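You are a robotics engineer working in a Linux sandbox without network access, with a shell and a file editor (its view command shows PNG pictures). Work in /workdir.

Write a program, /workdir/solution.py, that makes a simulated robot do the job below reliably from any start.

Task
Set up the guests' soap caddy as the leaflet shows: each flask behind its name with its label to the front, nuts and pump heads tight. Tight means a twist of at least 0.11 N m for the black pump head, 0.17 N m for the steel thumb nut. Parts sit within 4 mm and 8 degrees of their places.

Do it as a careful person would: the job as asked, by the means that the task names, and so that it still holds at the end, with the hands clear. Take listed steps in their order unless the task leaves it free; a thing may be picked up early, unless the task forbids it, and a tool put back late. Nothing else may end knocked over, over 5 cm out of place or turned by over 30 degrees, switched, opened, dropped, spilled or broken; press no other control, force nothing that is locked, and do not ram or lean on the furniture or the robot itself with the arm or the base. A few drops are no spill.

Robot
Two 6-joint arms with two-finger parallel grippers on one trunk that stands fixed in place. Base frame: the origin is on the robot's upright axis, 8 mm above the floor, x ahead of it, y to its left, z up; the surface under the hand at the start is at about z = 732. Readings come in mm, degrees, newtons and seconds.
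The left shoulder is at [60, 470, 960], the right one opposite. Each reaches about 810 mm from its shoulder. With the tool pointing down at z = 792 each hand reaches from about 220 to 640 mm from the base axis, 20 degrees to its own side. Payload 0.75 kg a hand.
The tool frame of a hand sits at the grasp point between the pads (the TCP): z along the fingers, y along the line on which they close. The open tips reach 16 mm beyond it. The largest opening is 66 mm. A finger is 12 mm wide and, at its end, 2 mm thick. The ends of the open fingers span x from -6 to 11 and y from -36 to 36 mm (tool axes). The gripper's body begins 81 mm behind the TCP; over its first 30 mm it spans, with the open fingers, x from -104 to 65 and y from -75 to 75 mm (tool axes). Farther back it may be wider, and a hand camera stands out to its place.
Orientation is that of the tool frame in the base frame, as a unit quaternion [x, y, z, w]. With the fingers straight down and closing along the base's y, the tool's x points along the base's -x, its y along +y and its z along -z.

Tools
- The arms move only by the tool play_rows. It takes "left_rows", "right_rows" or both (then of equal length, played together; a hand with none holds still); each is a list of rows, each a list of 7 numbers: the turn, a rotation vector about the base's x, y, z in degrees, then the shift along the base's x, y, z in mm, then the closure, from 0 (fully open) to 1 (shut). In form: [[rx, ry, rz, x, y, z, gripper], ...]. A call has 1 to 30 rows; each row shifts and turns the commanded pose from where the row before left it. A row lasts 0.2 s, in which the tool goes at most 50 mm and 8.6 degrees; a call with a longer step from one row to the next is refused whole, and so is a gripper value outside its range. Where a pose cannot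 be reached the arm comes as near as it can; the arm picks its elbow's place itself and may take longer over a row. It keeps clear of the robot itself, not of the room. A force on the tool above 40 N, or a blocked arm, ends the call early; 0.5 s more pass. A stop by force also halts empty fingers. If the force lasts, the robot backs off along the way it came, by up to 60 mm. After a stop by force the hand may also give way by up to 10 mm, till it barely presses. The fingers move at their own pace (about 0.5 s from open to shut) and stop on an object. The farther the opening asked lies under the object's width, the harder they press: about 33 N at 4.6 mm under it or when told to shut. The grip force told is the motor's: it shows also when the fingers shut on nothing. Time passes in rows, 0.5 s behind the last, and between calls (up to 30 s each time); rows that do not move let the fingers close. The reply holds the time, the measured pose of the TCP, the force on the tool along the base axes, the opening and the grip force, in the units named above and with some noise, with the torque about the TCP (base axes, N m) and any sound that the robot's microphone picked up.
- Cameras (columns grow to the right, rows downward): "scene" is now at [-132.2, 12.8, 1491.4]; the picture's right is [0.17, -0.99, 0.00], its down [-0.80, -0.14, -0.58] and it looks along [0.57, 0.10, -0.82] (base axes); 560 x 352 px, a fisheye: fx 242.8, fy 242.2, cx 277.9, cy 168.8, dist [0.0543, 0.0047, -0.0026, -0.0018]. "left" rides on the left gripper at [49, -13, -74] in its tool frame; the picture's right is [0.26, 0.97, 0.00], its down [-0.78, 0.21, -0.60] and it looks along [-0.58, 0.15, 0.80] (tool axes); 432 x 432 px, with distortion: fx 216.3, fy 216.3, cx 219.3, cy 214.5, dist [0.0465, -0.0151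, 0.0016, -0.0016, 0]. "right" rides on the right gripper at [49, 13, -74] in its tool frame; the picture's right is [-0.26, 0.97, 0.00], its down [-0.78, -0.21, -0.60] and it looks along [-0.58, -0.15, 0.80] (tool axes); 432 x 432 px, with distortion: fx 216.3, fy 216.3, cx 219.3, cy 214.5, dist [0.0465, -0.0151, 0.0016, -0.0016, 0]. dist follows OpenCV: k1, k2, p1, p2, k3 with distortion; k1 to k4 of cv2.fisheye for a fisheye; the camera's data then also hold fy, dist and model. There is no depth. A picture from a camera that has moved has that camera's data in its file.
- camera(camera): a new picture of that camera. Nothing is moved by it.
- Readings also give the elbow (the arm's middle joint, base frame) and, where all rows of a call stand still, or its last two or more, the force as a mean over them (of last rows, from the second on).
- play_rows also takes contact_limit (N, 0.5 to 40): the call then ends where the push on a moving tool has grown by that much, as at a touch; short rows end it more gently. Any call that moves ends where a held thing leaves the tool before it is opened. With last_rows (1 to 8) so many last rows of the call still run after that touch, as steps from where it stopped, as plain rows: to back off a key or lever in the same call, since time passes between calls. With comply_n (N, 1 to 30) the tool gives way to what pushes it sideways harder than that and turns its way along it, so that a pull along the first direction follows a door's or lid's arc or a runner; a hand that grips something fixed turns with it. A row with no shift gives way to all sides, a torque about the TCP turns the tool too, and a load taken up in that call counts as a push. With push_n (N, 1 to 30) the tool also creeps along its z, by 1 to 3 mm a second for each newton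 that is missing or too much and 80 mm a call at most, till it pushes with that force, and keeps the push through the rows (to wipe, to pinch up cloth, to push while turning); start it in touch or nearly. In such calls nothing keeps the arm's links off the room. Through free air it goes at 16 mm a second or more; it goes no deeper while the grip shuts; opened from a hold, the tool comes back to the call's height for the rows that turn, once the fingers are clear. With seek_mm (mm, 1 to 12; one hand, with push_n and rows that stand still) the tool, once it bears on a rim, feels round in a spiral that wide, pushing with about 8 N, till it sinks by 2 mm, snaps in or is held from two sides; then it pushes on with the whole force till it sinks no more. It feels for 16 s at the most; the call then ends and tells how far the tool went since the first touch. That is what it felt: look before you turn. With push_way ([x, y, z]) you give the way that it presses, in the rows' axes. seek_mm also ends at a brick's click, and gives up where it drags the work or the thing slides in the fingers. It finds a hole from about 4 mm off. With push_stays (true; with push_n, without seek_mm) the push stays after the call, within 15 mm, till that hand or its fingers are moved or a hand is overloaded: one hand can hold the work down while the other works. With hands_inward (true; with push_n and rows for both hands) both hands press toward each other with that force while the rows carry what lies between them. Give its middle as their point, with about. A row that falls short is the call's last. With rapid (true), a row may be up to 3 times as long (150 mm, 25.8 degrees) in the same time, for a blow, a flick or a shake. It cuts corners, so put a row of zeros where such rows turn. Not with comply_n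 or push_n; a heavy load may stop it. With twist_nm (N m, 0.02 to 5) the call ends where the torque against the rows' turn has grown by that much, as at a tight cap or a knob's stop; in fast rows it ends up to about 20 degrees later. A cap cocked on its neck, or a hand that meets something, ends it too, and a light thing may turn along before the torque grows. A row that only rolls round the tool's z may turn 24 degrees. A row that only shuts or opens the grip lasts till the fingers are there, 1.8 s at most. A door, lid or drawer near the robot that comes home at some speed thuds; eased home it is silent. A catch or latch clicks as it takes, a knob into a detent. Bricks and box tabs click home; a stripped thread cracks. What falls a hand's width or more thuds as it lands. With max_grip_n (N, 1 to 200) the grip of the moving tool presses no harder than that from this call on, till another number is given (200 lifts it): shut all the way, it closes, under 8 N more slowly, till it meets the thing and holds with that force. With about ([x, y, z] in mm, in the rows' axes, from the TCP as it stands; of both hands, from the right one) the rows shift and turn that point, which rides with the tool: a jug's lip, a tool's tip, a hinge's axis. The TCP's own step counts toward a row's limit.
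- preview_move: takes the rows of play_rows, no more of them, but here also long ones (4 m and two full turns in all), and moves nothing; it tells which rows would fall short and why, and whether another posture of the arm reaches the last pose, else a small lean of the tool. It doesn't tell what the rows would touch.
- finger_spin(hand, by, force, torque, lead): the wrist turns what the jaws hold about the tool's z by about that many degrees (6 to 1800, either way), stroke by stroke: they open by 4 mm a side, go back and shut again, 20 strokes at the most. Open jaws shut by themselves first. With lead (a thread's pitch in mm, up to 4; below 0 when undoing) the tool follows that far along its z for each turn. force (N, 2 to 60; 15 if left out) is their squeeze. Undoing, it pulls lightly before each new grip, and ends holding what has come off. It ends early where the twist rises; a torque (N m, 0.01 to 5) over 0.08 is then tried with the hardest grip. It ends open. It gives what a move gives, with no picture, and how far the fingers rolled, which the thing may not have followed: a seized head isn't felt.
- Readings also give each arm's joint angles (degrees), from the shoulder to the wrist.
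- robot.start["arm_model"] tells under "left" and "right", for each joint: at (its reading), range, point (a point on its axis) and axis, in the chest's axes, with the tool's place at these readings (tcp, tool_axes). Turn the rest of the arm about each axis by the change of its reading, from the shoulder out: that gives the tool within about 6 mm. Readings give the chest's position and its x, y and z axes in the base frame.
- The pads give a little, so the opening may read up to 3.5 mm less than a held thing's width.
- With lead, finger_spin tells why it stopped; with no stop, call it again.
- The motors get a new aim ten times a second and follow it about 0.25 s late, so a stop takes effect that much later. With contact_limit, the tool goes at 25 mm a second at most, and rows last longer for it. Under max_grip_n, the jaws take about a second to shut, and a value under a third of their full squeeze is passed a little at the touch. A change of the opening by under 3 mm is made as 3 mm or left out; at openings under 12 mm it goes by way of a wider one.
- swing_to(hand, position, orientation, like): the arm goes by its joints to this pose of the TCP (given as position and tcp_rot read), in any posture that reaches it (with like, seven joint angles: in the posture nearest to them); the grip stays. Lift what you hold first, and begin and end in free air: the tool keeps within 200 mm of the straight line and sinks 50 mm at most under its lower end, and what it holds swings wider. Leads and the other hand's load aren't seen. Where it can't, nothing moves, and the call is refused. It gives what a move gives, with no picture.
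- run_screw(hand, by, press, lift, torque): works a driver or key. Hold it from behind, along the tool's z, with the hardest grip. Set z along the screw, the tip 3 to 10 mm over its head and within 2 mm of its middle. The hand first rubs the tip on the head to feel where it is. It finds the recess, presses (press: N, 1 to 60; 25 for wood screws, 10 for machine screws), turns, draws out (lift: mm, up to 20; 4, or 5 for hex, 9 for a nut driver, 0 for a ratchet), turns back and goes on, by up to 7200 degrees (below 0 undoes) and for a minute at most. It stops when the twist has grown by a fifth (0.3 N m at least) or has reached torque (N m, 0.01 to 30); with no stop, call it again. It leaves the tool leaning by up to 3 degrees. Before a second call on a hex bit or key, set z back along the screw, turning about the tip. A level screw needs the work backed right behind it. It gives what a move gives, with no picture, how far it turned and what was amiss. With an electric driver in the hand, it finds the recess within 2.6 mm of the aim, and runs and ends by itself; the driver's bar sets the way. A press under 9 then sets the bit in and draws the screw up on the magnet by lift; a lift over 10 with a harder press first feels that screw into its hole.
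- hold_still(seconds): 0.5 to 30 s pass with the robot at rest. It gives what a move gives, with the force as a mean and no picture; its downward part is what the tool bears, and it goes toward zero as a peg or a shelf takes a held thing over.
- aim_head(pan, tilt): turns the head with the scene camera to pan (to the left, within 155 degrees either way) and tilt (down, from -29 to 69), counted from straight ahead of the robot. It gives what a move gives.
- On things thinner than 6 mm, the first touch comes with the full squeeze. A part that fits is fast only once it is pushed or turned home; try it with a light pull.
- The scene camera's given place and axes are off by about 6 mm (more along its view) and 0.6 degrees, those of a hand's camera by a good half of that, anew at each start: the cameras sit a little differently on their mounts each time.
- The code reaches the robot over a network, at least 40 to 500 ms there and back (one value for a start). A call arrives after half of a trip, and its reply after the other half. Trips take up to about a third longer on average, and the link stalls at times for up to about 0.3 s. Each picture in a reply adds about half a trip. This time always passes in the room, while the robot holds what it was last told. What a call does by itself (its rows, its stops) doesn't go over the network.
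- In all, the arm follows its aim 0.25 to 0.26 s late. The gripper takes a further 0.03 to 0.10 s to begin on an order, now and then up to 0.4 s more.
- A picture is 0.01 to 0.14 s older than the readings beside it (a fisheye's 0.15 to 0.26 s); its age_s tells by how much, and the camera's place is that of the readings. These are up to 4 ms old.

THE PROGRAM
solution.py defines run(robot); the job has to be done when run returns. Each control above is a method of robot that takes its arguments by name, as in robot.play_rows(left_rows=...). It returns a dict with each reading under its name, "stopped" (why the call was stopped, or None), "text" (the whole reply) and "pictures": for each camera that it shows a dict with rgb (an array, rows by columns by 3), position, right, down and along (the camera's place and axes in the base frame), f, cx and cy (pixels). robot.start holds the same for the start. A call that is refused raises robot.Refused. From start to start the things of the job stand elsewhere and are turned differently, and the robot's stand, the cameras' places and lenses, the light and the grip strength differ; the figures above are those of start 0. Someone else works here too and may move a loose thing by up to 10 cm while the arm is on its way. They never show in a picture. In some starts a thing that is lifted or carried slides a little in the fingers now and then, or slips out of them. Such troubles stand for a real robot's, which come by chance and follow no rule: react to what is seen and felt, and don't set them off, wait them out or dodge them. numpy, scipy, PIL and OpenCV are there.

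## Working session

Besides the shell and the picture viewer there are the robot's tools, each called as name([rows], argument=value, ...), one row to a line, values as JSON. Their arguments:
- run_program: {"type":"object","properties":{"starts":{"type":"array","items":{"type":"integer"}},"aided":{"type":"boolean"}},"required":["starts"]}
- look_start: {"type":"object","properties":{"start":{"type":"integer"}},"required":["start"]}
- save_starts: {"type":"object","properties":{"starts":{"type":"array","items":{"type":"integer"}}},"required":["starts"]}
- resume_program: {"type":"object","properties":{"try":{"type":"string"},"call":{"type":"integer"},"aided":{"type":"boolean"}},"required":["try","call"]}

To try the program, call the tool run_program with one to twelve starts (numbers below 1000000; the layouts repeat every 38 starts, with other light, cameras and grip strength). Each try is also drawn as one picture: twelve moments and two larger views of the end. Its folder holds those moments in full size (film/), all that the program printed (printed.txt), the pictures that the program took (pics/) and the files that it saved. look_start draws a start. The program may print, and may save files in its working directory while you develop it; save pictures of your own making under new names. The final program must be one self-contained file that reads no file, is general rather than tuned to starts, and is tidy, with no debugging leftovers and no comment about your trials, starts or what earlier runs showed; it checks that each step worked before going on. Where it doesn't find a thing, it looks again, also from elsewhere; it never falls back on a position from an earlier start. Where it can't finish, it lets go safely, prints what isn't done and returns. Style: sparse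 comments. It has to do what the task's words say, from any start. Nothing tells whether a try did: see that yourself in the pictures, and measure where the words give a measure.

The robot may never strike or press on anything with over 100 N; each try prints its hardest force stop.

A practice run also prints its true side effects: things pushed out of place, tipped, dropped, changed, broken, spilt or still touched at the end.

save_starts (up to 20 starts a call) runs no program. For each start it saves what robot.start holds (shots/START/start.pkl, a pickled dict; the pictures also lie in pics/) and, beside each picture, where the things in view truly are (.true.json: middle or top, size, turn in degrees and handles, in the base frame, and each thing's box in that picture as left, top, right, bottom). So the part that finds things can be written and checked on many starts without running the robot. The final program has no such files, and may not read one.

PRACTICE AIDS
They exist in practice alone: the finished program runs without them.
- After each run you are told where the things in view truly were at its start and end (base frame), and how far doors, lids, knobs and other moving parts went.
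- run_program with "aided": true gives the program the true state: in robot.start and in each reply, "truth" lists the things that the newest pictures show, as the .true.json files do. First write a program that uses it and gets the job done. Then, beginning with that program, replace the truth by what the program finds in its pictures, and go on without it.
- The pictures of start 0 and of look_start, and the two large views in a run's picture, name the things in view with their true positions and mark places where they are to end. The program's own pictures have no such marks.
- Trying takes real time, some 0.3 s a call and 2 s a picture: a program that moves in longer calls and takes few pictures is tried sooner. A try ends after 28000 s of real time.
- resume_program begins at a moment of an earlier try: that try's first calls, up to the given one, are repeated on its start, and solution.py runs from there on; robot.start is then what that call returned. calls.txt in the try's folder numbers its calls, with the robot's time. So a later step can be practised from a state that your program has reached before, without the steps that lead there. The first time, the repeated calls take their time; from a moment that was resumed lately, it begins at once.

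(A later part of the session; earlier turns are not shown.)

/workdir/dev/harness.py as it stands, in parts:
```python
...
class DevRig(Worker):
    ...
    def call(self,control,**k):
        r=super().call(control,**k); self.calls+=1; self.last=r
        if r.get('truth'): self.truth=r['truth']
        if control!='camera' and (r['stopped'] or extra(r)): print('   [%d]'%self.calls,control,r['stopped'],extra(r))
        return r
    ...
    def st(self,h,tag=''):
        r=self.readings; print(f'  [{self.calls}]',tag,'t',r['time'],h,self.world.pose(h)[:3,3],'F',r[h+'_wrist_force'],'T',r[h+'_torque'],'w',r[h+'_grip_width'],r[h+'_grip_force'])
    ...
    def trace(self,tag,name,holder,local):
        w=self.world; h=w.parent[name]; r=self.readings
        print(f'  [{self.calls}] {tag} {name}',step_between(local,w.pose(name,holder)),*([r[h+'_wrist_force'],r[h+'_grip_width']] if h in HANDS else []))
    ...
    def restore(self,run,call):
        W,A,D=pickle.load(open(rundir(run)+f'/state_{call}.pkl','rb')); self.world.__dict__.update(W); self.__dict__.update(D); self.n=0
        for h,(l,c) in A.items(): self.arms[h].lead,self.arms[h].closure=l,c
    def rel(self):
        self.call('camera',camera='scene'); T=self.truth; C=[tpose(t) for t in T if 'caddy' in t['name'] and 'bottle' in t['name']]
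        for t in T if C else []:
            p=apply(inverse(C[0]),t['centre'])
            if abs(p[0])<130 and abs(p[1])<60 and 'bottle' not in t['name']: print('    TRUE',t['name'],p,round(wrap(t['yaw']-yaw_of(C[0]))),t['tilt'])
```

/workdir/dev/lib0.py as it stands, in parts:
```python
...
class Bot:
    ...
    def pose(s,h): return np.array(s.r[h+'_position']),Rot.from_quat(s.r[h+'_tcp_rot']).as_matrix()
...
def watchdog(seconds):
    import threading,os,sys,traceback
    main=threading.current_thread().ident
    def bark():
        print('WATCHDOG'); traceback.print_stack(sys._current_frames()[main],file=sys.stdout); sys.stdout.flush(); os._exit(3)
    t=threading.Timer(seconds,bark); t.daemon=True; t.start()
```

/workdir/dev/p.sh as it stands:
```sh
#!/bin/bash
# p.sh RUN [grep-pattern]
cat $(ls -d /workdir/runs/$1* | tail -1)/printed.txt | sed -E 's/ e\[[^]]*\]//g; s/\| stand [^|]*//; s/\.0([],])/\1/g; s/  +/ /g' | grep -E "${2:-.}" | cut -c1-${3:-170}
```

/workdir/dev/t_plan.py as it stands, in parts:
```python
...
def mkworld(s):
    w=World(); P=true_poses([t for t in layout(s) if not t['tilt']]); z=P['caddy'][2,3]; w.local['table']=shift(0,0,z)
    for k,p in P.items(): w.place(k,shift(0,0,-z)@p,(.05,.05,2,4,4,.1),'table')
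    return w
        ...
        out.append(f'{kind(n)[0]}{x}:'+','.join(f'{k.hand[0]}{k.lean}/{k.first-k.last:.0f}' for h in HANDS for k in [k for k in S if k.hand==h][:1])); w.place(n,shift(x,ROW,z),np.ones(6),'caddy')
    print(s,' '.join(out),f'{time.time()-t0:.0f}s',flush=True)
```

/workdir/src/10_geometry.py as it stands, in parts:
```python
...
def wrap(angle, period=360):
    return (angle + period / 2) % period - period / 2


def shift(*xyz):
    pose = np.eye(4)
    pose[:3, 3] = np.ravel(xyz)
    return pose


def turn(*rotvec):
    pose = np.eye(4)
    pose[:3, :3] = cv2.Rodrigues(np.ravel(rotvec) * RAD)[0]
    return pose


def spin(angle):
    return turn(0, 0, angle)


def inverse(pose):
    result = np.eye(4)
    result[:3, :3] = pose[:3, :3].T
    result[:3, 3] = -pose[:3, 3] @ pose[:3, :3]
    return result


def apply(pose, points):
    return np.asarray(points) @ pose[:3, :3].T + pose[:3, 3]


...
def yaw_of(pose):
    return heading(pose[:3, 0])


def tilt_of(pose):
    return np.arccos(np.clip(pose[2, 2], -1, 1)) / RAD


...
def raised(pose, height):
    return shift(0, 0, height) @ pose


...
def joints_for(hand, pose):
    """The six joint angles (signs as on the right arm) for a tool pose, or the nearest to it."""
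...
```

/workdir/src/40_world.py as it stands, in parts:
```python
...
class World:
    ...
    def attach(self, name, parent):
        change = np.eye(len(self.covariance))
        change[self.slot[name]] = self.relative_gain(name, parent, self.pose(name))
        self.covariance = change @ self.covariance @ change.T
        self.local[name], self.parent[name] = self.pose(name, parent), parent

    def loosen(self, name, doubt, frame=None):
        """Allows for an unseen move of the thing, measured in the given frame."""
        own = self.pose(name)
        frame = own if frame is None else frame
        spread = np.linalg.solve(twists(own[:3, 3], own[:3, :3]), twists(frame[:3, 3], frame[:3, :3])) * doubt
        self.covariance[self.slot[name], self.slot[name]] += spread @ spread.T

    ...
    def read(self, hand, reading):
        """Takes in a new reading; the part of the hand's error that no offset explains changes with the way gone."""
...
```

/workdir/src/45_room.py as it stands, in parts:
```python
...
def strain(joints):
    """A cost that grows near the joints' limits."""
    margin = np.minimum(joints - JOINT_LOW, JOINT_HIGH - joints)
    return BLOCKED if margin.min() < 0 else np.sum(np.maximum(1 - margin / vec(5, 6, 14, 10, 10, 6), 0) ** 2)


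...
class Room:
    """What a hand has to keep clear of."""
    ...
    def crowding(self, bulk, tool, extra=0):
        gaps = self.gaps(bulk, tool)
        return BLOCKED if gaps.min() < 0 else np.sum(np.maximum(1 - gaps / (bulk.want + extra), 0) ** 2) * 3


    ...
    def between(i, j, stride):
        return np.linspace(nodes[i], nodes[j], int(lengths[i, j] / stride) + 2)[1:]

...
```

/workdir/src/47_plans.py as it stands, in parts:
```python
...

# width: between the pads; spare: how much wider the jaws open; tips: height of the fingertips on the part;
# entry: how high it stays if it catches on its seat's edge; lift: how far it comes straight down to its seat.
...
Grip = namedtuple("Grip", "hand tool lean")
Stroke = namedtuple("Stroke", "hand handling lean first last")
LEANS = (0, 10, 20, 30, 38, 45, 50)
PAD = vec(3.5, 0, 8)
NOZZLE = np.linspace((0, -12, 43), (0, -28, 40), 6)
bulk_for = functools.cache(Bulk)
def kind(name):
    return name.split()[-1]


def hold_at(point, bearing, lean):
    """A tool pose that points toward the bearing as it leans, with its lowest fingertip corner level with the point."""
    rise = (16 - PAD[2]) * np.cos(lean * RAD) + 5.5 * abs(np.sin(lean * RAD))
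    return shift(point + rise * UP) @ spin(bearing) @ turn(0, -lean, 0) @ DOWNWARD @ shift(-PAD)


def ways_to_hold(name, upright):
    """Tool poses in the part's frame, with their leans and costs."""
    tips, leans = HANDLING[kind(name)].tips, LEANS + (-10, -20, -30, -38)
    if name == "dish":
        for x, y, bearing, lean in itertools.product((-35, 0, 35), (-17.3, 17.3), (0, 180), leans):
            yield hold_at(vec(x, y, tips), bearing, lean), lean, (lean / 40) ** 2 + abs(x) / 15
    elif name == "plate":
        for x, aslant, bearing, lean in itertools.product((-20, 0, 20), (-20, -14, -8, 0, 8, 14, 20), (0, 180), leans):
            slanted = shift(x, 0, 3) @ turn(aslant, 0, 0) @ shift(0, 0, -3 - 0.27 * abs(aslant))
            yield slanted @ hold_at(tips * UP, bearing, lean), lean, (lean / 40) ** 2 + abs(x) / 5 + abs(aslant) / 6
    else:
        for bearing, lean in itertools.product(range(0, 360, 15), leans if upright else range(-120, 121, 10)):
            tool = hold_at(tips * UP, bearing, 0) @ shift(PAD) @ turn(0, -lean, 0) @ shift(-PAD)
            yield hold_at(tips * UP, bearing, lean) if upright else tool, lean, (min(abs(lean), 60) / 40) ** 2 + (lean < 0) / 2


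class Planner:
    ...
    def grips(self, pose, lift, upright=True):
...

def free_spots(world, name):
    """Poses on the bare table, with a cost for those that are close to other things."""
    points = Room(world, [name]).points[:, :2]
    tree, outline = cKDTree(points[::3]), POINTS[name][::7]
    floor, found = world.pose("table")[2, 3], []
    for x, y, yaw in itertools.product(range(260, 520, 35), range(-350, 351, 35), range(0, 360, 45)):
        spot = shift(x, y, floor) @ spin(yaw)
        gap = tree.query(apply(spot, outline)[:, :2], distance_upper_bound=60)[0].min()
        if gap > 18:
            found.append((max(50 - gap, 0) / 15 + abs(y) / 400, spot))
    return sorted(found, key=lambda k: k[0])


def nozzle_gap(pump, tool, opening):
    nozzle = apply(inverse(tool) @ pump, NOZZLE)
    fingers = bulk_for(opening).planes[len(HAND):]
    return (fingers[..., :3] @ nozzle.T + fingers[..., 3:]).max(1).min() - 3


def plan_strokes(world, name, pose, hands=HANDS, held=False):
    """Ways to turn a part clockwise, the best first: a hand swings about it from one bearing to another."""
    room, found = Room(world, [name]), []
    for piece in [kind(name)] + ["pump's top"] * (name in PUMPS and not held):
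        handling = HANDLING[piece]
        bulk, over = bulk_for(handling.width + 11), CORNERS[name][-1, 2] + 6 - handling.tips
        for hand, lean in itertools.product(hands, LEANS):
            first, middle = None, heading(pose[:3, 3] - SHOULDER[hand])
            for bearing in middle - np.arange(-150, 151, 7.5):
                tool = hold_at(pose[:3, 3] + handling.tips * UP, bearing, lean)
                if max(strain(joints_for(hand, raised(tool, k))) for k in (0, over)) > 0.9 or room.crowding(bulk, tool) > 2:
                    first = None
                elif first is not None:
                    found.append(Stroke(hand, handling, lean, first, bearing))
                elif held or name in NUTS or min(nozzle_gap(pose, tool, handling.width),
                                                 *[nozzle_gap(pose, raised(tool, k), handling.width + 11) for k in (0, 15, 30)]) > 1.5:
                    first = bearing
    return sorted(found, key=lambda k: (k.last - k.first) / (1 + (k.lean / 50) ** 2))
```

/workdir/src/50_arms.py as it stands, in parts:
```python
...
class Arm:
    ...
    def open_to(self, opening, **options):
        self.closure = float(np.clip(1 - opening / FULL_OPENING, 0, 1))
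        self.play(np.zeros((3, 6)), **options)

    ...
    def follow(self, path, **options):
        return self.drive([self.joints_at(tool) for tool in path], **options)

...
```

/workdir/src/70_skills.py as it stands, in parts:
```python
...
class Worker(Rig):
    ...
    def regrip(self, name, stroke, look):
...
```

```bash
cd /workdir; dev/p.sh 024 | head -75
```

```text
31.5 20 -56.39622583913623 -116.39622583913624
#0 [318] left plate 0.71/521/3.0 | first 0.71/276/4.9
 [320] gripped t 527.9 left [444.4 28.4 899.2] F [2, -2.3, 4.5] T [0.25, 0.19, 0.02] w 31.1 33.1
 [320] seen first pump [ 0.6 0.3 73.6 -0.2 -0.7 -0.5]
 [321] turn t 530.6 left [443.4 28.2 898.7] F [-8.6, 8.6, -2.6] T [-0.14, -0.33, 0.09] w 31.1 32.7
60 [([417, 27, 810], -89, 0), ([443, 28, 818], -91, 0), ([436, 26, 856], -75, 0)]
21 20 18.592007306303657 -116.40799269369634
#1 [327] left plate 0.76/693/1.7 | first 0.68/220/2.8
 [334] gripped t 557.5 left [443.8 29.2 933.3] F [3, -3, -0.4] T [0.07, 0.06, 0.01] w 20.5 33.2
 [334] seen first pump [-0.2 -0. 14.7 0.8 -0.9 -0.6]
 [335] turn t 566.2 left [443.5 29.5 932.6] F [-7.9, 6.5, 1] T [-0.08, 0, 0.11] w 20.5 33.3
135 [([417, 27, 810], -89, 0), ([442, 28, 818], -91, 0), ([446, 34, 855], 151, 0)]
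31.5 38 26.008418089803556 -123.99158191019644
#2 [342] left plate 0.76/550/1.7 | first 0.64/338/2.4
 [348] gripped t 590.5 left [441.3 27.7 897.7] F [2.5, -2.9, 0.2] T [-0.06, 0.04, -0.05] w 31.0 32.8
 [348] seen first pump [ -0.1 0.7 -118.8 1.2 -1.3 -1.3]
 [349] turn t 599.9 left [445.3 29.2 896.4] F [-10.9, 8.1, 2.6] T [0.04, 0.14, 0.14] w 31.0 32.6
149 [([417, 27, 810], -89, 0), ([443, 27, 818], -91, 1), ([443, 19, 853], 1, 1)]
21 38 -64.05121186563822 -124.05121186563822
#3 [355] left plate 0.74/570/1.7 | first 0.71/322/2.7
 [362] gripped t 621.0 left [441.4 31.2 932.4] F [7.2, -6.6, -0.1] T [0.08, 0.27, -0.04] w 20.3 32.9
 [362] seen first pump [ 0.3 -0.7 89.6 0.2 -1.7 -2. ]
 [363] turn t 625.0 left [445.3 30.5 931.6] F [-9.1, 6.3, 3.3] T [0.04, 0.12, 0.13] w 20.3 33.6
60 [([417, 27, 810], -89, 0), ([442, 27, 818], -91, 1), ([436, 23, 853], -58, 1)]
31.5 20 25.99497391715927 -124.00502608284073
#4 [370] left plate 0.75/616/1.9 | first 0.69/252/1.3
 [378] gripped t 651.3 left [444.1 29.4 900.5] F [-8.2, 12.6, 0.2] T [-0.19, -0.1, -0.06] w 31.0 33.0
 [378] seen first pump [ 0.2 -0.1 28.4 0.5 -1.3 -2.5]
 [379] turn t 658.1 left [443.1 28. 899.3] F [-10.3, 8.2, 0.1] T [-0.21, -0.17, 0.11] w 31.0 33.1
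150 [([417, 27, 810], -89, 0), ([442, 28, 818], -91, 0), ([445, 34, 852], 153, 0)]
31.5 20 25.996985876372605 -124.0030141236274
#5 [385] left plate 0.77/568/1.4 | first 0.66/280/1.5
 [394] gripped t 683.4 left [443. 30.5 898.5] F [0.6, -1.8, 3.3] T [0.11, 0.09, 0.04] w 31.0 32.7
 [394] seen first pump [ 0.2 -0.4 -117.9 0.8 -1.6 -3.6]
 [395] turn t 690.7 left [444.8 26.8 897.2] F [-10.9, 9.1, 0.6] T [-0.07, -0.07, 0.17] w 31.0 33.1
150 [([417, 27, 810], -89, 0), ([443, 27, 819], -91, 1), ([444, 19, 851], 4, 1)]
31.5 20 -34.04312920352549 -124.0431292035255
#6 [401] left plate 0.75/758/1.6 | first 0.80/258/1.1
 [404] gripped t 707.1 left [443.9 28.3 894.4] F [-3.1, 2.9, 4.6] T [-0.34, 0.04, -0.03] w 31.1 33.0
 [404] seen first pump [ 0.1 -0.4 93.2 0.9 -1.4 -5.1]
 [405] play_rows stopped in row 3 (left hand): the torque grew by the amount asked; the commanded pose is now the measured one []
 [405] turn t 708.4 left [443.5 28.2 895.4] F [-6.1, 7.1, -2.7] T [-0.24, -0.09, -0.02] w 31.1 32.9
2 [([417, 27, 810], -89, 0), ([442, 28, 820], -88, 0), ([442, 21, 852], 2, 0)]
CHECKPOINT 407 709.9
 [408] more t 711.2 left [444.4 27.4 895.7] F [6.1, -8.2, -3.7] T [0.32, 0.16, 0.18] w 31.1 33.0
5 [([417, 27, 810], -89, 0), ([443, 27, 820], -91, 1), ([443, 20, 852], -3, 1)]
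 [410] more t 713.0 left [445.4 27.1 895.7] F [5.2, -5, -4.7] T [0.2, 0, 0.19] w 31.1 32.5
5 [([417, 27, 810], -89, 0), ([443, 27, 820], -91, 1), ([443, 20, 852], -7, 1)]
 [412] more t 714.6 left [446.4 27.3 897.2] F [-8.4, 9.2, -4.7] T [0.34, -0.01, 0.2] w 31.1 33.0
5 [([417, 27, 810], -89, 0), ([444, 27, 821], -91, 1), ([443, 20, 853], -12, 1)]
 [414] more t 716.2 left [447.2 26.9 897.8] F [-8.3, 10, -3.8] T [0.19, -0.21, 0.19] w 31.1 32.8
5 [([417, 27, 810], -89, 0), ([444, 27, 822], -91, 2), ([443, 20, 854], -17, 2)]
 [416] more t 717.9 left [447.9 26.6 898. ] F [-10.5, 9.5, -5.5] T [0.2, -0.35, 0.37] w 31.3 32.7
4 [([417, 27, 810], -89, 0), ([444, 27, 822], -91, 2), ([443, 20, 854], -18, 2)]
 [418] more t 719.5 left [448.4 25.9 897.9] F [-10.3, 9.8, -5.4] T [0.15, -0.38, 0.36] w 31.3 32.8
5 [([417, 27, 810], -89, 0), ([444, 27, 823], -91, 2), ([443, 20, 855], -18, 2)]
 [420] more t 721.1 left [448.8 24.9 898.6] F [-10.9, 8.8, -5.2] T [0.07, -0.38, 0.19] w 31.1 32.9
5 [([417, 27, 810], -89, 0), ([444, 27, 823], -91, 2), ([443, 20, 855], -17, 2)]
 [422] more t 722.7 left [449. 23.9 899.8] F [-11.4, 7.9, -5.2] T [0.14, -0.43, 0.3] w 30.6 33.4
5 [([417, 27, 810], -89, 0), ([444, 27, 824], -91, 2), ([443, 21, 856], -18, 2)]
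 [424] more t 724.3 left [449.6 23.1 900.1] F [-11.7, 8.9, -5.8] T [0.17, -0.61, 0.43] w 30.8 33.4
5 [([418, 27, 810], -89, 0), ([444, 28, 825], -91, 2), ([443, 21, 857], -18, 2)]
 [426] more t 726.0 left [449.2 21.3 902.3] F [-13, 9.4, -6.3] T [-0.02, -0.49, 0.15] w 30.8 32.9
5 [([417, 27, 810], -89, 0), ([444, 27, 827], -91, 2), ([443, 20, 859], -17, 2)]
#7 [430] left plate 0.77/416/1.2 | first 0.62/240/1.5
 [430] seen first pump [ 0. -0.4 92.7 0.1 -1.7 -5. ]
 TRUE steel drip dish [ -1.5 -31. 17. ] 0 0
 TRUE teal shampoo flask [-62.6 25.1 81. ] -1 0
 TRUE pink conditioner flask [-0.6 25. 81. ] -1 0
 TRUE orange shower gel flask [61.5 25.9 81. ] 0 0
 TRUE silver lock plate [ -0.5 26. 134. ] -180 0
 TRUE black pump head [ 6.4 22.9 113. ] 73 0
```

```bash
cd /workdir; ls -t pics | head -50 | tr '\n' ' '; echo; for r in 003_start6 004_start1 005_start1; do echo $r; ls runs/$r | tr '\n' ' '; ls runs/$r/pics | grep png | tr '\n' ' '; done
```

```text
m.png m1.png lay.png 
003_start6
pics 000_left.png 000_right.png 000_scene.png 004_start1
calls.txt film film.png pics printed.txt solution.py 000_left.png 000_right.png 000_scene.png 003_left.png 006_left.png 008_left.png 010_left.png 013_left.png 015_left.png 017_left.png 020_left.png 022_left.png 005_start1
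calls.txt film film.png pics printed.txt shots.pkl solution.py 000_left.png 000_right.png 000_scene.png 002_right.png 004_right.png 007_right.png 009_right.png 012_right.png 014_right.png 016_right.png 019_right.png 021_right.png 023_right.png 026_right.png 028_right.png 030_right.png 034_right.png 036_right.png 039_right.png 042_right.png 045_right.png 047_right.png 049_right.png 052_right.png 054_right.png 058_left.png 060_left.png 062_left.png 065_left.png 068_left.png 071_left.png 073_left.png 076_left.png 080_right.png 082_right.png 084_right.png 087_right.png 
```

```bash
cd /workdir; python - <<'E'
import cv2,numpy as np
ims=[cv2.imread(f'runs/004_start1/pics/{k}_left.png')[::-1,::-1] for k in ('010','013','015','017','020','022')]
ims=[cv2.resize(i,(560,560),interpolation=cv2.INTER_CUBIC) for i in ims]
cv2.imwrite('pics/m.png',np.vstack([np.hstack(ims[:3]),np.hstack(ims[3:])]))
E
```

```text
(no output)
```

View /workdir/pics/m.png

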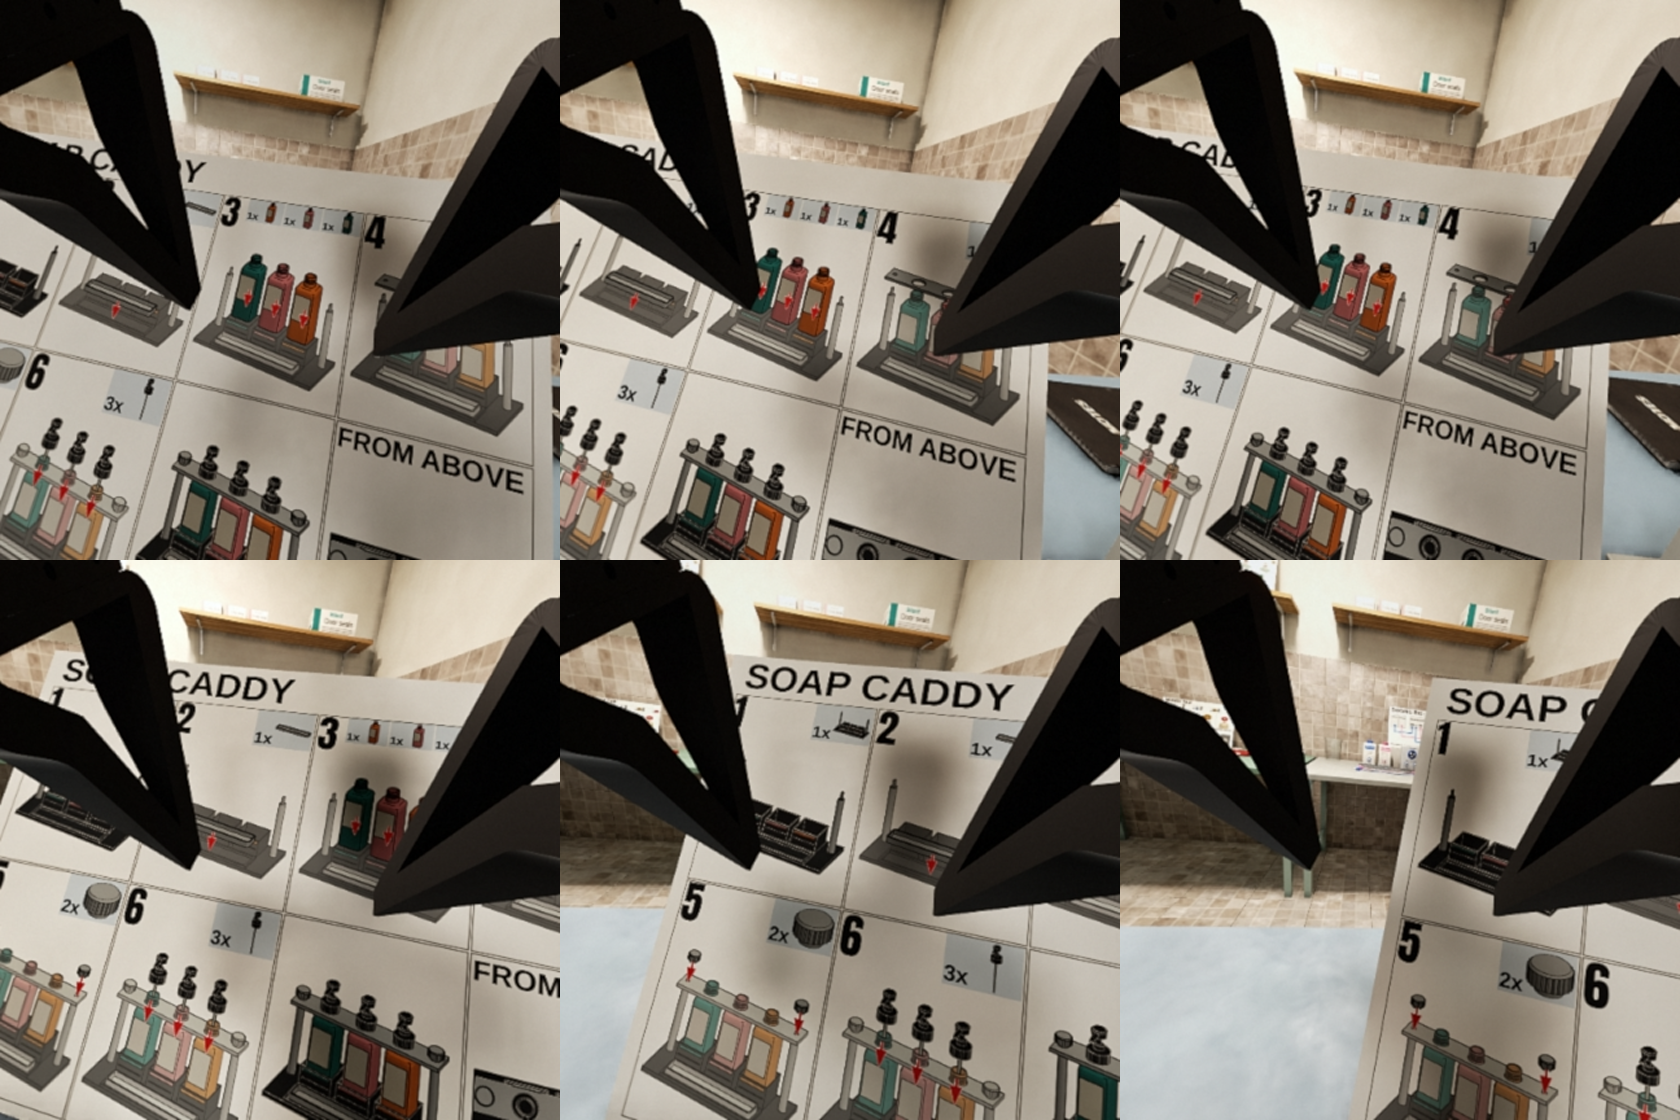

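```bash
cd /workdir; cat > solution.py <<'E'
import sys; sys.path.insert(0,'/workdir/dev')
from harness import *
def run(robot):
    watchdog(900)
    rig=DevRig(robot); w=rig.world; rig.restore('023',315)
    def tr(name):
        rig.call('camera',camera='scene'); p=w.pose(name)[:2,3]; return [(t['centre'],t['yaw'],t['tilt']) for t in rig.truth if norm(p-t['centre'][:2])<15 and 'plate' not in t['name'] or 'bottle' in t['name']]
    name,loc=PUMPS[0],shift(0,ROW,144)
    h='left'; a=rig.arms[h]
    def turn_by(angle,**k):
        start,axis=a.tool,w.pose(name)[:3,3]
        path=[shift(axis-UP*(1+3*max(k,0)/360))@spin(-k)@shift(-axis)@start for k in np.linspace(0,angle,int(abs(angle)/7.6)+2)[1:]]
        s=a.follow(path,touching=True,**k); return wrap(yaw_of(start@inverse(a.tool))-angle/2)+angle/2,s
    for i in range(14):
        S=plan_strokes(w,name,w.pose(name),[h])[0]
        if i==0: S=S._replace(first=-115.,last=-10.)
        print(S[1].width,S.lean,S.first,S.last)
        a.open_to(S.handling.width+11)
        rig.regrip(name,S,False); rig.st(h,'gripped'); rig.trace('seen',name,'caddy',loc)
        if abs(a.opening-S.handling.width)>3: return
        t,s=turn_by(S.first-S.last,twist_nm=.18); rig.st(h,'turn'); print(round(t),tr(name))
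        w.local[name]=w.local[name]@shift(0,0,-max(t,0)/120)@spin(-t); w.loosen(name,(.5,.5,3,.7,.7,.3))
        a.open_to(S.handling.width+11)
        if s: break
    a.open_to(45); a.follow([raised(a.tool,50)]); rig.see(h,name); rig.trace('seen',name,'caddy',loc); rig.rel()
E
```

```text
(no output)
```

resume_program(try="023_start34", call=315, aided=true)

```text
start 34: the program ran to its end; ended at 540 s after 14 calls; force stops 0; side effects: none; picture: runs/025_start34/film.png
truly, at the start (base frame, mm): black bottle caddy middle [417.0, 27.0, 810.0], turned -89.0 degrees; steel drip dish middle [554.0, 308.0, 744.0], turned 65.0 degrees; teal shampoo flask middle [431.0, 326.0, 808.0], turned -109.0 degrees; pink conditioner flask middle [525.0, 449.0, 808.0], turned -116.0 degrees; orange shower gel flask middle [331.0, 259.0, 808.0], turned 41.0 degrees; silver lock plate middle [239.0, 15.0, 754.0], turned -93.0 degrees; steel thumb nut middle [443.0, -138.0, 745.0], turned -40.0 degrees; steel thumb nut middle [347.0, -292.0, 745.0], turned -5.0 degrees; black pump head middle [426.0, -210.0, 826.0], turned -86.0 degrees; black pump head middle [430.0, -271.0, 826.0], turned -86.0 degrees; black pump head middle [434.0, -333.0, 826.0], turned -86.0 degrees; grey drying stand middle [437.0, -271.0, 794.0], turned -86.0 degrees; grey plate rest middle [239.0, 15.0, 744.0], turned -93.0 degrees
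truly, at the end (base frame, mm): black bottle caddy middle [417.0, 27.0, 810.0], turned -89.0 degrees; steel drip dish middle [386.0, 28.0, 754.0], turned -89.0 degrees; teal shampoo flask middle [441.0, 90.0, 818.0], turned -90.0 degrees; pink conditioner flask middle [442.0, 28.0, 818.0], turned -90.0 degrees; orange shower gel flask middle [444.0, -34.0, 818.0], turned -89.0 degrees; silver lock plate middle [442.0, 28.0, 871.0], turned 91.0 degrees; steel thumb nut middle [443.0, -138.0, 745.0], turned -40.0 degrees; steel thumb nut middle [347.0, -292.0, 745.0], turned -5.0 degrees; black pump head middle [441.0, 21.0, 856.0], turned -14.0 degrees; black pump head middle [429.0, -273.0, 826.0], turned -85.0 degrees; black pump head middle [434.0, -335.0, 826.0], turned -85.0 degrees; grey plate rest middle [239.0, 15.0, 744.0], turned -93.0 degrees; grey drying stand middle [436.0, -273.0, 794.0], turned -85.0 degrees
31.5 20 -115.0 -10.0
#0 [318] left  plate 0.76/309/4.0 | stand 0.47/134/3.8 | first  0.72/261/4.8 e[-0.3  0.9  1.3 -1.1]
  [322] gripped t 532.0 left [443.3  30.3 898.5] F [-6.7, 7.0, -0.6] T [-0.05, 0.0, 0.06] w 31.1 33.0
  [322] seen first pump [ 0.2 -0.1 73.5 -0.5 -0.9 -0.3]
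   [323] play_rows stopped in row 3 (left hand): the torque grew by the amount asked; the commanded pose is now the measured one []
  [323] turn t 533.3 left [442.   29.4 903.1] F [-8.2, 7.3, -2.6] T [-0.08, -0.18, 0.04] w 30.8 33.4
-8 [([417.0, 27.0, 810.0], -89.0, 0), ([442.0, 28.0, 823.0], -90.0, 0), ([440.0, 21.0, 861.0], -14.0, 0)]
#1 [328] left  plate 0.72/390/4.0 | stand 0.75/219/3.6 | first  0.73/249/3.1 e[-0.4  1.8  1.7 -0.7]
  [328] seen first pump [-0.1 -0.  74.6 -0.1 -0.3  0.2]
    TRUE steel drip dish [ -1.5 -31.   17. ] 0 0
    TRUE teal shampoo flask [-62.6  25.1  81. ] -1 0
    TRUE pink conditioner flask [-0.6 25.  81. ] -1 0
    TRUE orange shower gel flask [61.5 25.9 81. ] 0 0
    TRUE silver lock plate [ -0.6  25.  134. ] -180 0
    TRUE black pump head [  6.4  23.9 119. ] 75 0
```

```bash
cd /workdir; dev/p.sh 025 '^\-?[0-9]+ \[|turn|play' | head -75
```

```text
 [323] play_rows stopped in row 3 (left hand): the torque grew by the amount asked; the commanded pose is now the measured one []
 [323] turn t 533.3 left [442. 29.4 903.1] F [-8.2, 7.3, -2.6] T [-0.08, -0.18, 0.04] w 30.8 33.4
-8 [([417, 27, 810], -89, 0), ([442, 28, 823], -90, 0), ([440, 21, 861], -14, 0)]grep: warning: stray \ before -
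```

```bash
cd /workdir; python - <<'E'
s=open('solution.py').read()
s=s.replace('''        t,s=turn_by(S.first-S.last,twist_nm=.18)''','''        if i==0:
            for ang in (-10,-10,-10,40,-15,-15,-15,-15,-15):
                t,s=turn_by(ang); rig.st(h,'turn'); print(round(t),tr(name))
            break
        t,s=turn_by(S.first-S.last,twist_nm=.18)''')
open('solution.py','w').write(s)
E
```

```text
(no output)
```

resume_program(try="023_start34", call=315, aided=true)

```text
start 34: the program ran to its end; ended at 553 s after 29 calls; force stops 0; side effects: none; picture: runs/026_start34/film.png
truly, at the start (base frame, mm): black bottle caddy middle [417.0, 27.0, 810.0], turned -89.0 degrees; steel drip dish middle [554.0, 308.0, 744.0], turned 65.0 degrees; teal shampoo flask middle [431.0, 326.0, 808.0], turned -109.0 degrees; pink conditioner flask middle [525.0, 449.0, 808.0], turned -116.0 degrees; orange shower gel flask middle [331.0, 259.0, 808.0], turned 41.0 degrees; silver lock plate middle [239.0, 15.0, 754.0], turned -93.0 degrees; steel thumb nut middle [443.0, -138.0, 745.0], turned -40.0 degrees; steel thumb nut middle [347.0, -292.0, 745.0], turned -5.0 degrees; black pump head middle [426.0, -210.0, 826.0], turned -86.0 degrees; black pump head middle [430.0, -271.0, 826.0], turned -86.0 degrees; black pump head middle [434.0, -333.0, 826.0], turned -86.0 degrees; grey drying stand middle [437.0, -271.0, 794.0], turned -86.0 degrees; grey plate rest middle [239.0, 15.0, 744.0], turned -93.0 degrees
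truly, at the end (base frame, mm): black bottle caddy middle [417.0, 27.0, 810.0], turned -89.0 degrees; steel drip dish middle [386.0, 28.0, 754.0], turned -89.0 degrees; teal shampoo flask middle [441.0, 90.0, 818.0], turned -90.0 degrees; pink conditioner flask middle [443.0, 27.0, 818.0], turned -88.0 degrees; orange shower gel flask middle [444.0, -34.0, 818.0], turned -89.0 degrees; silver lock plate middle [442.0, 27.0, 871.0], turned 91.0 degrees; steel thumb nut middle [443.0, -138.0, 745.0], turned -40.0 degrees; steel thumb nut middle [347.0, -292.0, 745.0], turned -5.0 degrees; black pump head middle [447.0, 21.0, 856.0], turned 31.0 degrees; black pump head middle [429.0, -273.0, 826.0], turned -85.0 degrees; black pump head middle [434.0, -335.0, 826.0], turned -85.0 degrees; grey plate rest middle [239.0, 15.0, 744.0], turned -93.0 degrees; grey drying stand middle [436.0, -273.0, 794.0], turned -85.0 degrees
3  1.   1.3 -1.2]
  [322] gripped t 531.6 left [444.1  30.1 898.8] F [-2.2, 0.7, 1.8] T [0.01, 0.01, 0.01] w 31.1 33.3
  [322] seen first pump [ 0.2 -0.1 73.5 -0.5 -0.9 -0.3]
  [323] turn t 533.1 left [443.5  30.1 899. ] F [10.6, -8.5, -1.2] T [0.18, 0.19, -0.36] w 31.0 33.4
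-9 [([417.0, 27.0, 810.0], -89.0, 0), ([442.0, 28.0, 818.0], -86.0, 0), ([441.0, 21.0, 856.0], -10.0, 0)]
  [325] turn t 534.9 left [443.2  31.5 899.5] F [9.6, -6.8, -0.3] T [0.19, 0.31, -0.46] w 30.8 33.2
-9 [([417.0, 27.0, 810.0], -89.0, 0), ([442.0, 27.0, 818.0], -86.0, 0), ([441.0, 20.0, 856.0], -9.0, 0)]
  [327] turn t 536.7 left [442.6  33.2 900. ] F [9.4, -6.4, -0.4] T [0.16, 0.26, -0.55] w 31.0 32.9
-8 [([417.0, 27.0, 810.0], -89.0, 0), ([442.0, 27.0, 818.0], -86.0, 1), ([441.0, 20.0, 856.0], -9.0, 1)]
  [329] turn t 539.5 left [445.   33.4 900. ] F [-2.4, 3.3, 0.0] T [0.12, 0.0, 0.01] w 31.0 33.0
40 [([417.0, 27.0, 810.0], -89.0, 0), ([441.0, 28.0, 819.0], -90.0, 1), ([436.0, 23.0, 856.0], -49.0, 1)]
  [331] turn t 541.3 left [443.8  34.2 900.6] F [11.7, -9.8, -0.4] T [-0.02, 0.02, -0.08] w 31.0 32.6
-15 [([417.0, 27.0, 810.0], -89.0, 0), ([442.0, 28.0, 819.0], -87.0, 1), ([437.0, 22.0, 857.0], -35.0, 1)]
  [333] turn t 543.1 left [442.5  34.4 900.9] F [10.0, -9.5, -1.5] T [0.06, 0.15, -0.02] w 31.0 32.5
-15 [([417.0, 27.0, 810.0], -89.0, 0), ([442.0, 28.0, 819.0], -86.0, 1), ([439.0, 21.0, 857.0], -20.0, 1)]
  [335] turn t 544.9 left [440.7  33.1 903.8] F [5.9, -6.3, -1.7] T [0.08, 0.13, -0.01] w 31.0 33.2
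-15 [([417.0, 27.0, 810.0], -89.0, 0), ([442.0, 27.0, 819.0], -87.0, 1), ([440.0, 19.0, 860.0], -6.0, 1)]
  [337] turn t 546.7 left [439.2  31.2 906.1] F [5.0, -4.6, -2.2] T [0.01, 0.02, -0.05] w 31.0 33.2
-15 [([417.0, 27.0, 810.0], -89.0, 0), ([442.0, 27.0, 819.0], -87.0, 1), ([442.0, 18.0, 862.0], 9.0, 1)]
  [339] turn t 548.6 left [439.2  29.4 907.3] F [-0.3, 2.1, 0.2] T [0.08, 0.16, 0.02] w 31.0 33.4
-15 [([417.0, 27.0, 810.0], -89.0, 0), ([443.0, 27.0, 819.0], -87.0, 1), ([446.0, 18.0, 863.0], 25.0, 1)]
#1 [343] left  plate 0.73/535/2.4 | stand 0.75/96/2.6 | first  0.61/264/4.9 e[-46.2   0.6   3.   -1. ]
  [343] seen first pump [ 0.2 -0.1 73.7 -0.1 -0.7 -0.2]
    TRUE steel drip dish [ -1.5 -31.   17. ] 0 0
    TRUE teal shampoo flask [-62.6  25.1  81. ] -1 0
    TRUE pink conditioner flask [ 0.5 26.  81. ] 1 0
    TRUE orange shower gel flask [61.5 25.9 81. ] 0 0
    TRUE silver lock plate [  0.4  25.  134. ] -180 0
    TRUE black pump head [  6.5  29.9 119. ] 120 0
```

```bash
cd /workdir; python - <<'E'
p='src/47_plans.py'; s=open(p).read()
a=s.index('def ways_to_hold'); b=s.index('def free_spots')
new='''def holds(part, upright):
    """Tool poses in the part's frame, with their leans, extra costs and the piece that is gripped."""
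    tips, leans = HANDLING[part].tips, LEANS + (-10, -20, -30, -38)
    if part == "dish":
        for x, y, bearing, lean in itertools.product((-35, 0, 35), (-17.3, 17.3), (0, 180), leans):
            yield hold_at(vec(x, y, tips), bearing, lean), lean, abs(x) / 15, part
    elif part == "plate":
        for x, aslant, bearing, lean in itertools.product((-20, 0, 20), (-20, -14, -8, 0, 8, 14, 20), (0, 180), leans):
            slanted = shift(x, 0, 3) @ turn(aslant, 0, 0) @ shift(0, 0, -3 - 0.27 * abs(aslant))
            yield slanted @ hold_at(tips * UP, bearing, lean), lean, abs(x) / 5 + abs(aslant) / 6, part
    else:
        leans = leans + (60, 70) * (part == "pump") if upright else range(-120, 121, 10)
        for piece, bearing, lean in itertools.product([k for k in HANDLING if part in k], range(0, 360, 15), leans):
            point = HANDLING[piece].tips * UP
            level = hold_at(point, bearing, 0) @ shift(PAD) @ turn(0, -lean, 0) @ shift(-PAD)
            yield hold_at(point, bearing, lean) if upright else level, lean, (lean < 0) / 2 + (piece != part), piece


def nozzle_gap(tool, opening):
    """Between a pump's nozzle and the fingers of a tool that is given in the pump's frame."""
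    fingers = bulk_for(opening).planes[len(HAND):]
    return (fingers[..., :3] @ apply(inverse(tool), NOZZLE).T + fingers[..., 3:]).max(1).min() - 3


def passes_nozzle(tool, handling):
    return min(nozzle_gap(tool, handling.width), *[nozzle_gap(raised(tool, k), handling.opening) - 2 for k in (0, 15, 30)]) > 1.5


@functools.cache
def ways_to_hold(name, upright=True):
    """Grips with their costs."""
    found = []
    for tool, lean, cost, piece in holds(kind(name), upright):
        handling = HANDLING[piece]
        planes, own = bulk_for(handling.opening).planes, apply(inverse(tool), POINTS[name])
        if name in FLASKS + PUMPS and (planes[..., :3] @ own.T + planes[..., 3:]).max(1).min() < 2:
            continue
        if name not in PUMPS or passes_nozzle(tool, handling):
            found += [(cost + (min(abs(lean), 60) / 40) ** 2, Grip(hand, handling, lean, tool)) for hand in HANDS]
    return found


def ranked(options):
    return sorted((option for option in options if option[0] < BLOCKED), key=lambda option: option[0])


class Planner:
    """Finds a grip that takes a part from where it lies to one of its places, or else to a place in between."""

    def __init__(self, world, name):
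        self.name, self.room, self.lift, pose = name, Room(world, [name]), HANDLING[kind(name)].lift, world.pose(name)
        upright = tilt_of(pose) < 25 or name in ("dish", "plate")
        lift = self.lift if world.parent[name] != "table" else 25
        self.first = ranked((cost + self.cost(grip, pose, lift), grip) for cost, grip in ways_to_hold(name, upright))

    def cost(self, grip, pose, lift):
        tool = pose @ grip.tool
        total = strain(joints_for(grip.hand, tool))
        if total < BLOCKED:
            total += strain(joints_for(grip.hand, raised(tool, lift)))
        for height in (0, 25):
            if total < BLOCKED:
                total += self.room.crowding(bulk_for(grip.handling.opening), raised(tool, height))
        return total

    def direct(self, places):
        """places(grip) lists the poses in which that grip may leave the part. Gives cost, grip and pose."""
        best = (BLOCKED, None, None)
        for cost, grip in self.first:
            for place in places(grip) if cost < best[0] else ():
                best = min(best, (cost + self.cost(grip, place, self.lift), grip, place), key=lambda k: k[0])
        return best

    def last(self, places):
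        return ranked((cost + min((self.cost(grip, place, self.lift) for place in places(grip)), default=BLOCKED), grip)
                      for cost, grip in ways_to_hold(self.name))

    def by_way_of(self, stops, last, lift):
        def cheapest(grips, stop, bound):
            best = (bound, None)
            for cost, grip in grips[:6] + grips[6::len(grips) // 8 + 1]:
                if cost < best[0]:
                    best = min(best, (cost + self.cost(grip, stop, lift), grip), key=lambda k: k[0])
            return best

        best = (BLOCKED, None, None)
        for extra, stop in stops if last and self.first else ():
            if extra + self.first[0][0] + last[0][0] + 0.5 < best[0]:
                there, grip = cheapest(self.first, stop, best[0] - extra - last[0][0])
                onward, other = cheapest(last, stop, best[0] - extra - there) if grip else (BLOCKED, None)
                if other:
                    best = (extra + there + onward, grip, stop)
        return best


'''
s=s[:a]+new+s[b:]
a=s.index('def nozzle_gap(pump'); b=s.index('def plan_strokes'); s=s[:a]+s[b:]
a=s.index('                elif held or name in NUTS'); b=s.index('                    first = bearing')
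s=s[:a]+'                elif held or name in NUTS or passes_nozzle(inverse(pose) @ tool, handling):\n'+s[b:]
s=s.replace('bulk_for(handling.width + 11)','bulk_for(handling.opening)')
a=s.index('# width: between'); b=s.index('Stroke = ')
s=s[:a]+'''# width: between the pads; opening: of the jaws around it; tips: height of the fingertips on the part;
# entry: how high it stays if it catches on its seat's edge; lift: how far it comes straight down to its seat.
Handling = namedtuple("Handling", "width opening tips entry lift", defaults=(0, 0))
HANDLING = {"dish": Handling(1.5, 17.5, 6, 5.5, 22), "flask": Handling(23, 43, 124, 34.5, 52),
            "plate": Handling(42, 53, -3, 21, 36), "nut": Handling(23, 37, 2.5, 3, 22),
            "pump": Handling(31.5, 44, 2.5, 4, 118), "pump's top": Handling(21, 34, 37.5)}
Grip = namedtuple("Grip", "hand handling lean tool")
'''+s[b:]
open(p,'w').write(s)
E
cat > dev/t_pp.py <<'E'
from t_plan import *
for s in eval(sys.argv[1]):
    w=mkworld(s); C=w.pose('caddy'); out=[]; t0=time.time()
    put=lambda n,l:w.place(n,l,np.ones(6),'caddy')
    put('dish',shift(0,-31,10)); put('plate',shift(0,ROW,131))
    for f,x in zip(FLASKS,SLOTS): put(f,shift(x,ROW,10))
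    for n,x in zip(NUTS,POSTS): put(n,shift(x,ROW,137))
    if 'stand' not in w.local: w.place('stand',w.local[PUMPS[1]]@shift(0,0,-114),np.ones(6),'table')
    P=sorted([p for p in PUMPS if p in w.local],key=lambda p:-w.pose(p)[1,3])
    for p in P: w.attach(p,'stand')
    keep=w.local[P[0]]
    for i,x in enumerate((-62,0,62)):
        if i<len(P): n=P[i]
        else: n=[p for p in PUMPS if p not in P][0]; w.place(n,keep,np.ones(6),'stand')
        pl=Planner(w,n); places=lambda g:[C@shift(x,ROW,144)]
        c,g,_=pl.direct(places); L=pl.last(places)
        out.append((f'{g.hand[0]}{g.lean}{"T"*(g.handling.width<25)}/{c:.0f}' if g else 'NONE')+(f'({L[0][1].hand[0]}{L[0][0]:.0f})' if L else '(NONE)'))
        pose=C@shift(x,ROW,141); tot=0; k=0; hs=''
        while tot<360 and k<12:
            S=plan_strokes(w,n,pose@spin(-tot))
            if not S: hs+='X'; break
            tot+=S[0].first-S[0].last; k+=1; hs+=S[0].hand[0]
        out.append(f'{hs}{tot/max(k,1):.0f} |'); put(n,shift(x,ROW,138))
    print(s,' '.join(out),f'{time.time()-t0:.0f}s',flush=True)
E
timeout 550 python dev/t_pp.py "range(0,19)" > /tmp/a & timeout 550 python dev/t_pp.py "range(19,38)" > /tmp/b; wait; cat /tmp/a /tmp/b
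```

```text
0 NONE(r1) lrrl111 | NONE(l1) lrlr94 | NONE(l1) lrlrl86 | 3s
1 r10/0(r0) rr300 | r0/0(r0) rr300 | r0/0(r0) rr300 | 2s
2 l60T/4(l0) ll259 | NONE(l0) ll262 | r60/2(l0) ll266 | 2s
3 r70/6(l0) ll278 | r70/3(l0) ll278 | r60/2(l1) lrll120 | 2s
4 r45/1(l0) ll278 | r30/1(r1) lrrl118 | r20/0(r0) rrr125 | 2s
5 r38T/2(r1) rlr120 | r20/0(r0) rr296 | r0/0(r0) rr296 | 2s
6 NONE(l1) lrlll86 | r38/1(r1) lrlr90 | r30/1(r1) rrrrr82 | 3s
7 NONE(l0) ll266 | NONE(l0) lll155 | r70/3(l1) llllll74 | 2s
8 r45/1(r1) lrll109 | r30/1(r0) rrrr90 | r10/0(r0) rr255 | 2s
9 r0/0(r0) rr251 | r0/0(r0) rr248 | r0/0(r0) rr300 | 2s
10 NONE(l0) ll259 | r70T/3(l0) lll148 | r20/0(r0) rlr130 | 2s
11 r70T/4(l0) ll278 | r60/3(l0) ll278 | r50/2(r1) lrlll90 | 2s
12 r45/2(l1) lrll109 | r30/1(r1) lrlr98 | r20/0(r0) rrr122 | 3s
13 r50/2(l0) ll274 | r38/1(l0) lll165 | r20/0(r0) lrr125 | 2s
14 r70/5(l0) ll266 | r70/3(l1) lrll111 | r30/1(r1) lrlr99 | 2s
15 r60/2(l0) lll120 | r45/1(r1) lrlr98 | r38/1(r1) lrrlr82 | 2s
16 r70T/4(l0) ll266 | r60/2(l0) ll270 | r30/1(r1) lrrl112 | 2s
17 r50/2(l0) lll165 | r30/1(r1) lrr122 | r20/0(r0) rr255 | 2s
18 r70T/3(l1) lrlll87 | r50/2(r1) lrlr98 | r30/1(r1) rrrlr80 | 3s
19 r70T/3(l1) lrrl105 | r45/1(r1) lrrr99 | r10/0(r0) rr300 | 3s
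20 l70T/4(l0) ll259 | NONE(l0) ll262 | r60/3(l1) llll111 | 2s
21 NONE(l1) llll99 | r70T/3(l1) lrlr90 | r30/1(r1) rrr120 | 2s
22 NONE(l0) ll262 | r70/5(l0) lll148 | r50/2(l1) lrll107 | 2s
23 r70/3(l0) ll274 | r38T/2(l0) ll274 | r30/1(r1) lrr120 | 2s
24 r20/1(r0) rrr132 | r0/0(r0) rr300 | r0/0(r0) rr296 | 2s
25 r50T/3(l1) lrlr90 | r45/2(r1) lrrlr78 | r30/1(r1) rrrrr82 | 3s
26 r50T/3(l1) lrrl109 | r45/1(r0) rrr125 | r0/0(r0) rr296 | 2s
27 NONE(r2) llrrlrr51 | r45/3(r1) rrrrr76 | r20/0(r0) rrr122 | 3s
28 NONE(l0) lll155 | NONE(l0) llrl112 | r30/1(r1) lrrl111 | 3s
29 NONE(l0) lll175 | r70/3(l1) lrlr90 | r38/1(r1) lrlr90 | 2s
30 r38/1(r1) lrlr105 | r30/1(r1) rrlr92 | r30/1(r1) rrrr94 | 2s
31 l70T/6(l0) ll259 | r50T/3(l0) ll262 | r30/1(l0) lll150 | 2s
32 NONE(l0) ll259 | NONE(l0) ll262 | r38/1(l0) llr125 | 2s
33 r50/2(l0) ll270 | r20/1(r0) lrr132 | r10/0(r0) rr300 | 2s
34 r70T/3(l0) ll266 | r45/1(l0) llr125 | r20/0(r0) lrr135 | 2s
35 r70/4(l1) llll101 | r45/1(l1) lrlr94 | r30/1(r1) lrrl105 | 3s
36 r70/3(l0) ll274 | r38T/2(l0) llr135 | r30/1(r1) lrlr103 | 2s
37 r38T/3(r1) lrrr96 | r20/0(r0) rrr128 | r0/0(r0) rr300 | 2s
```

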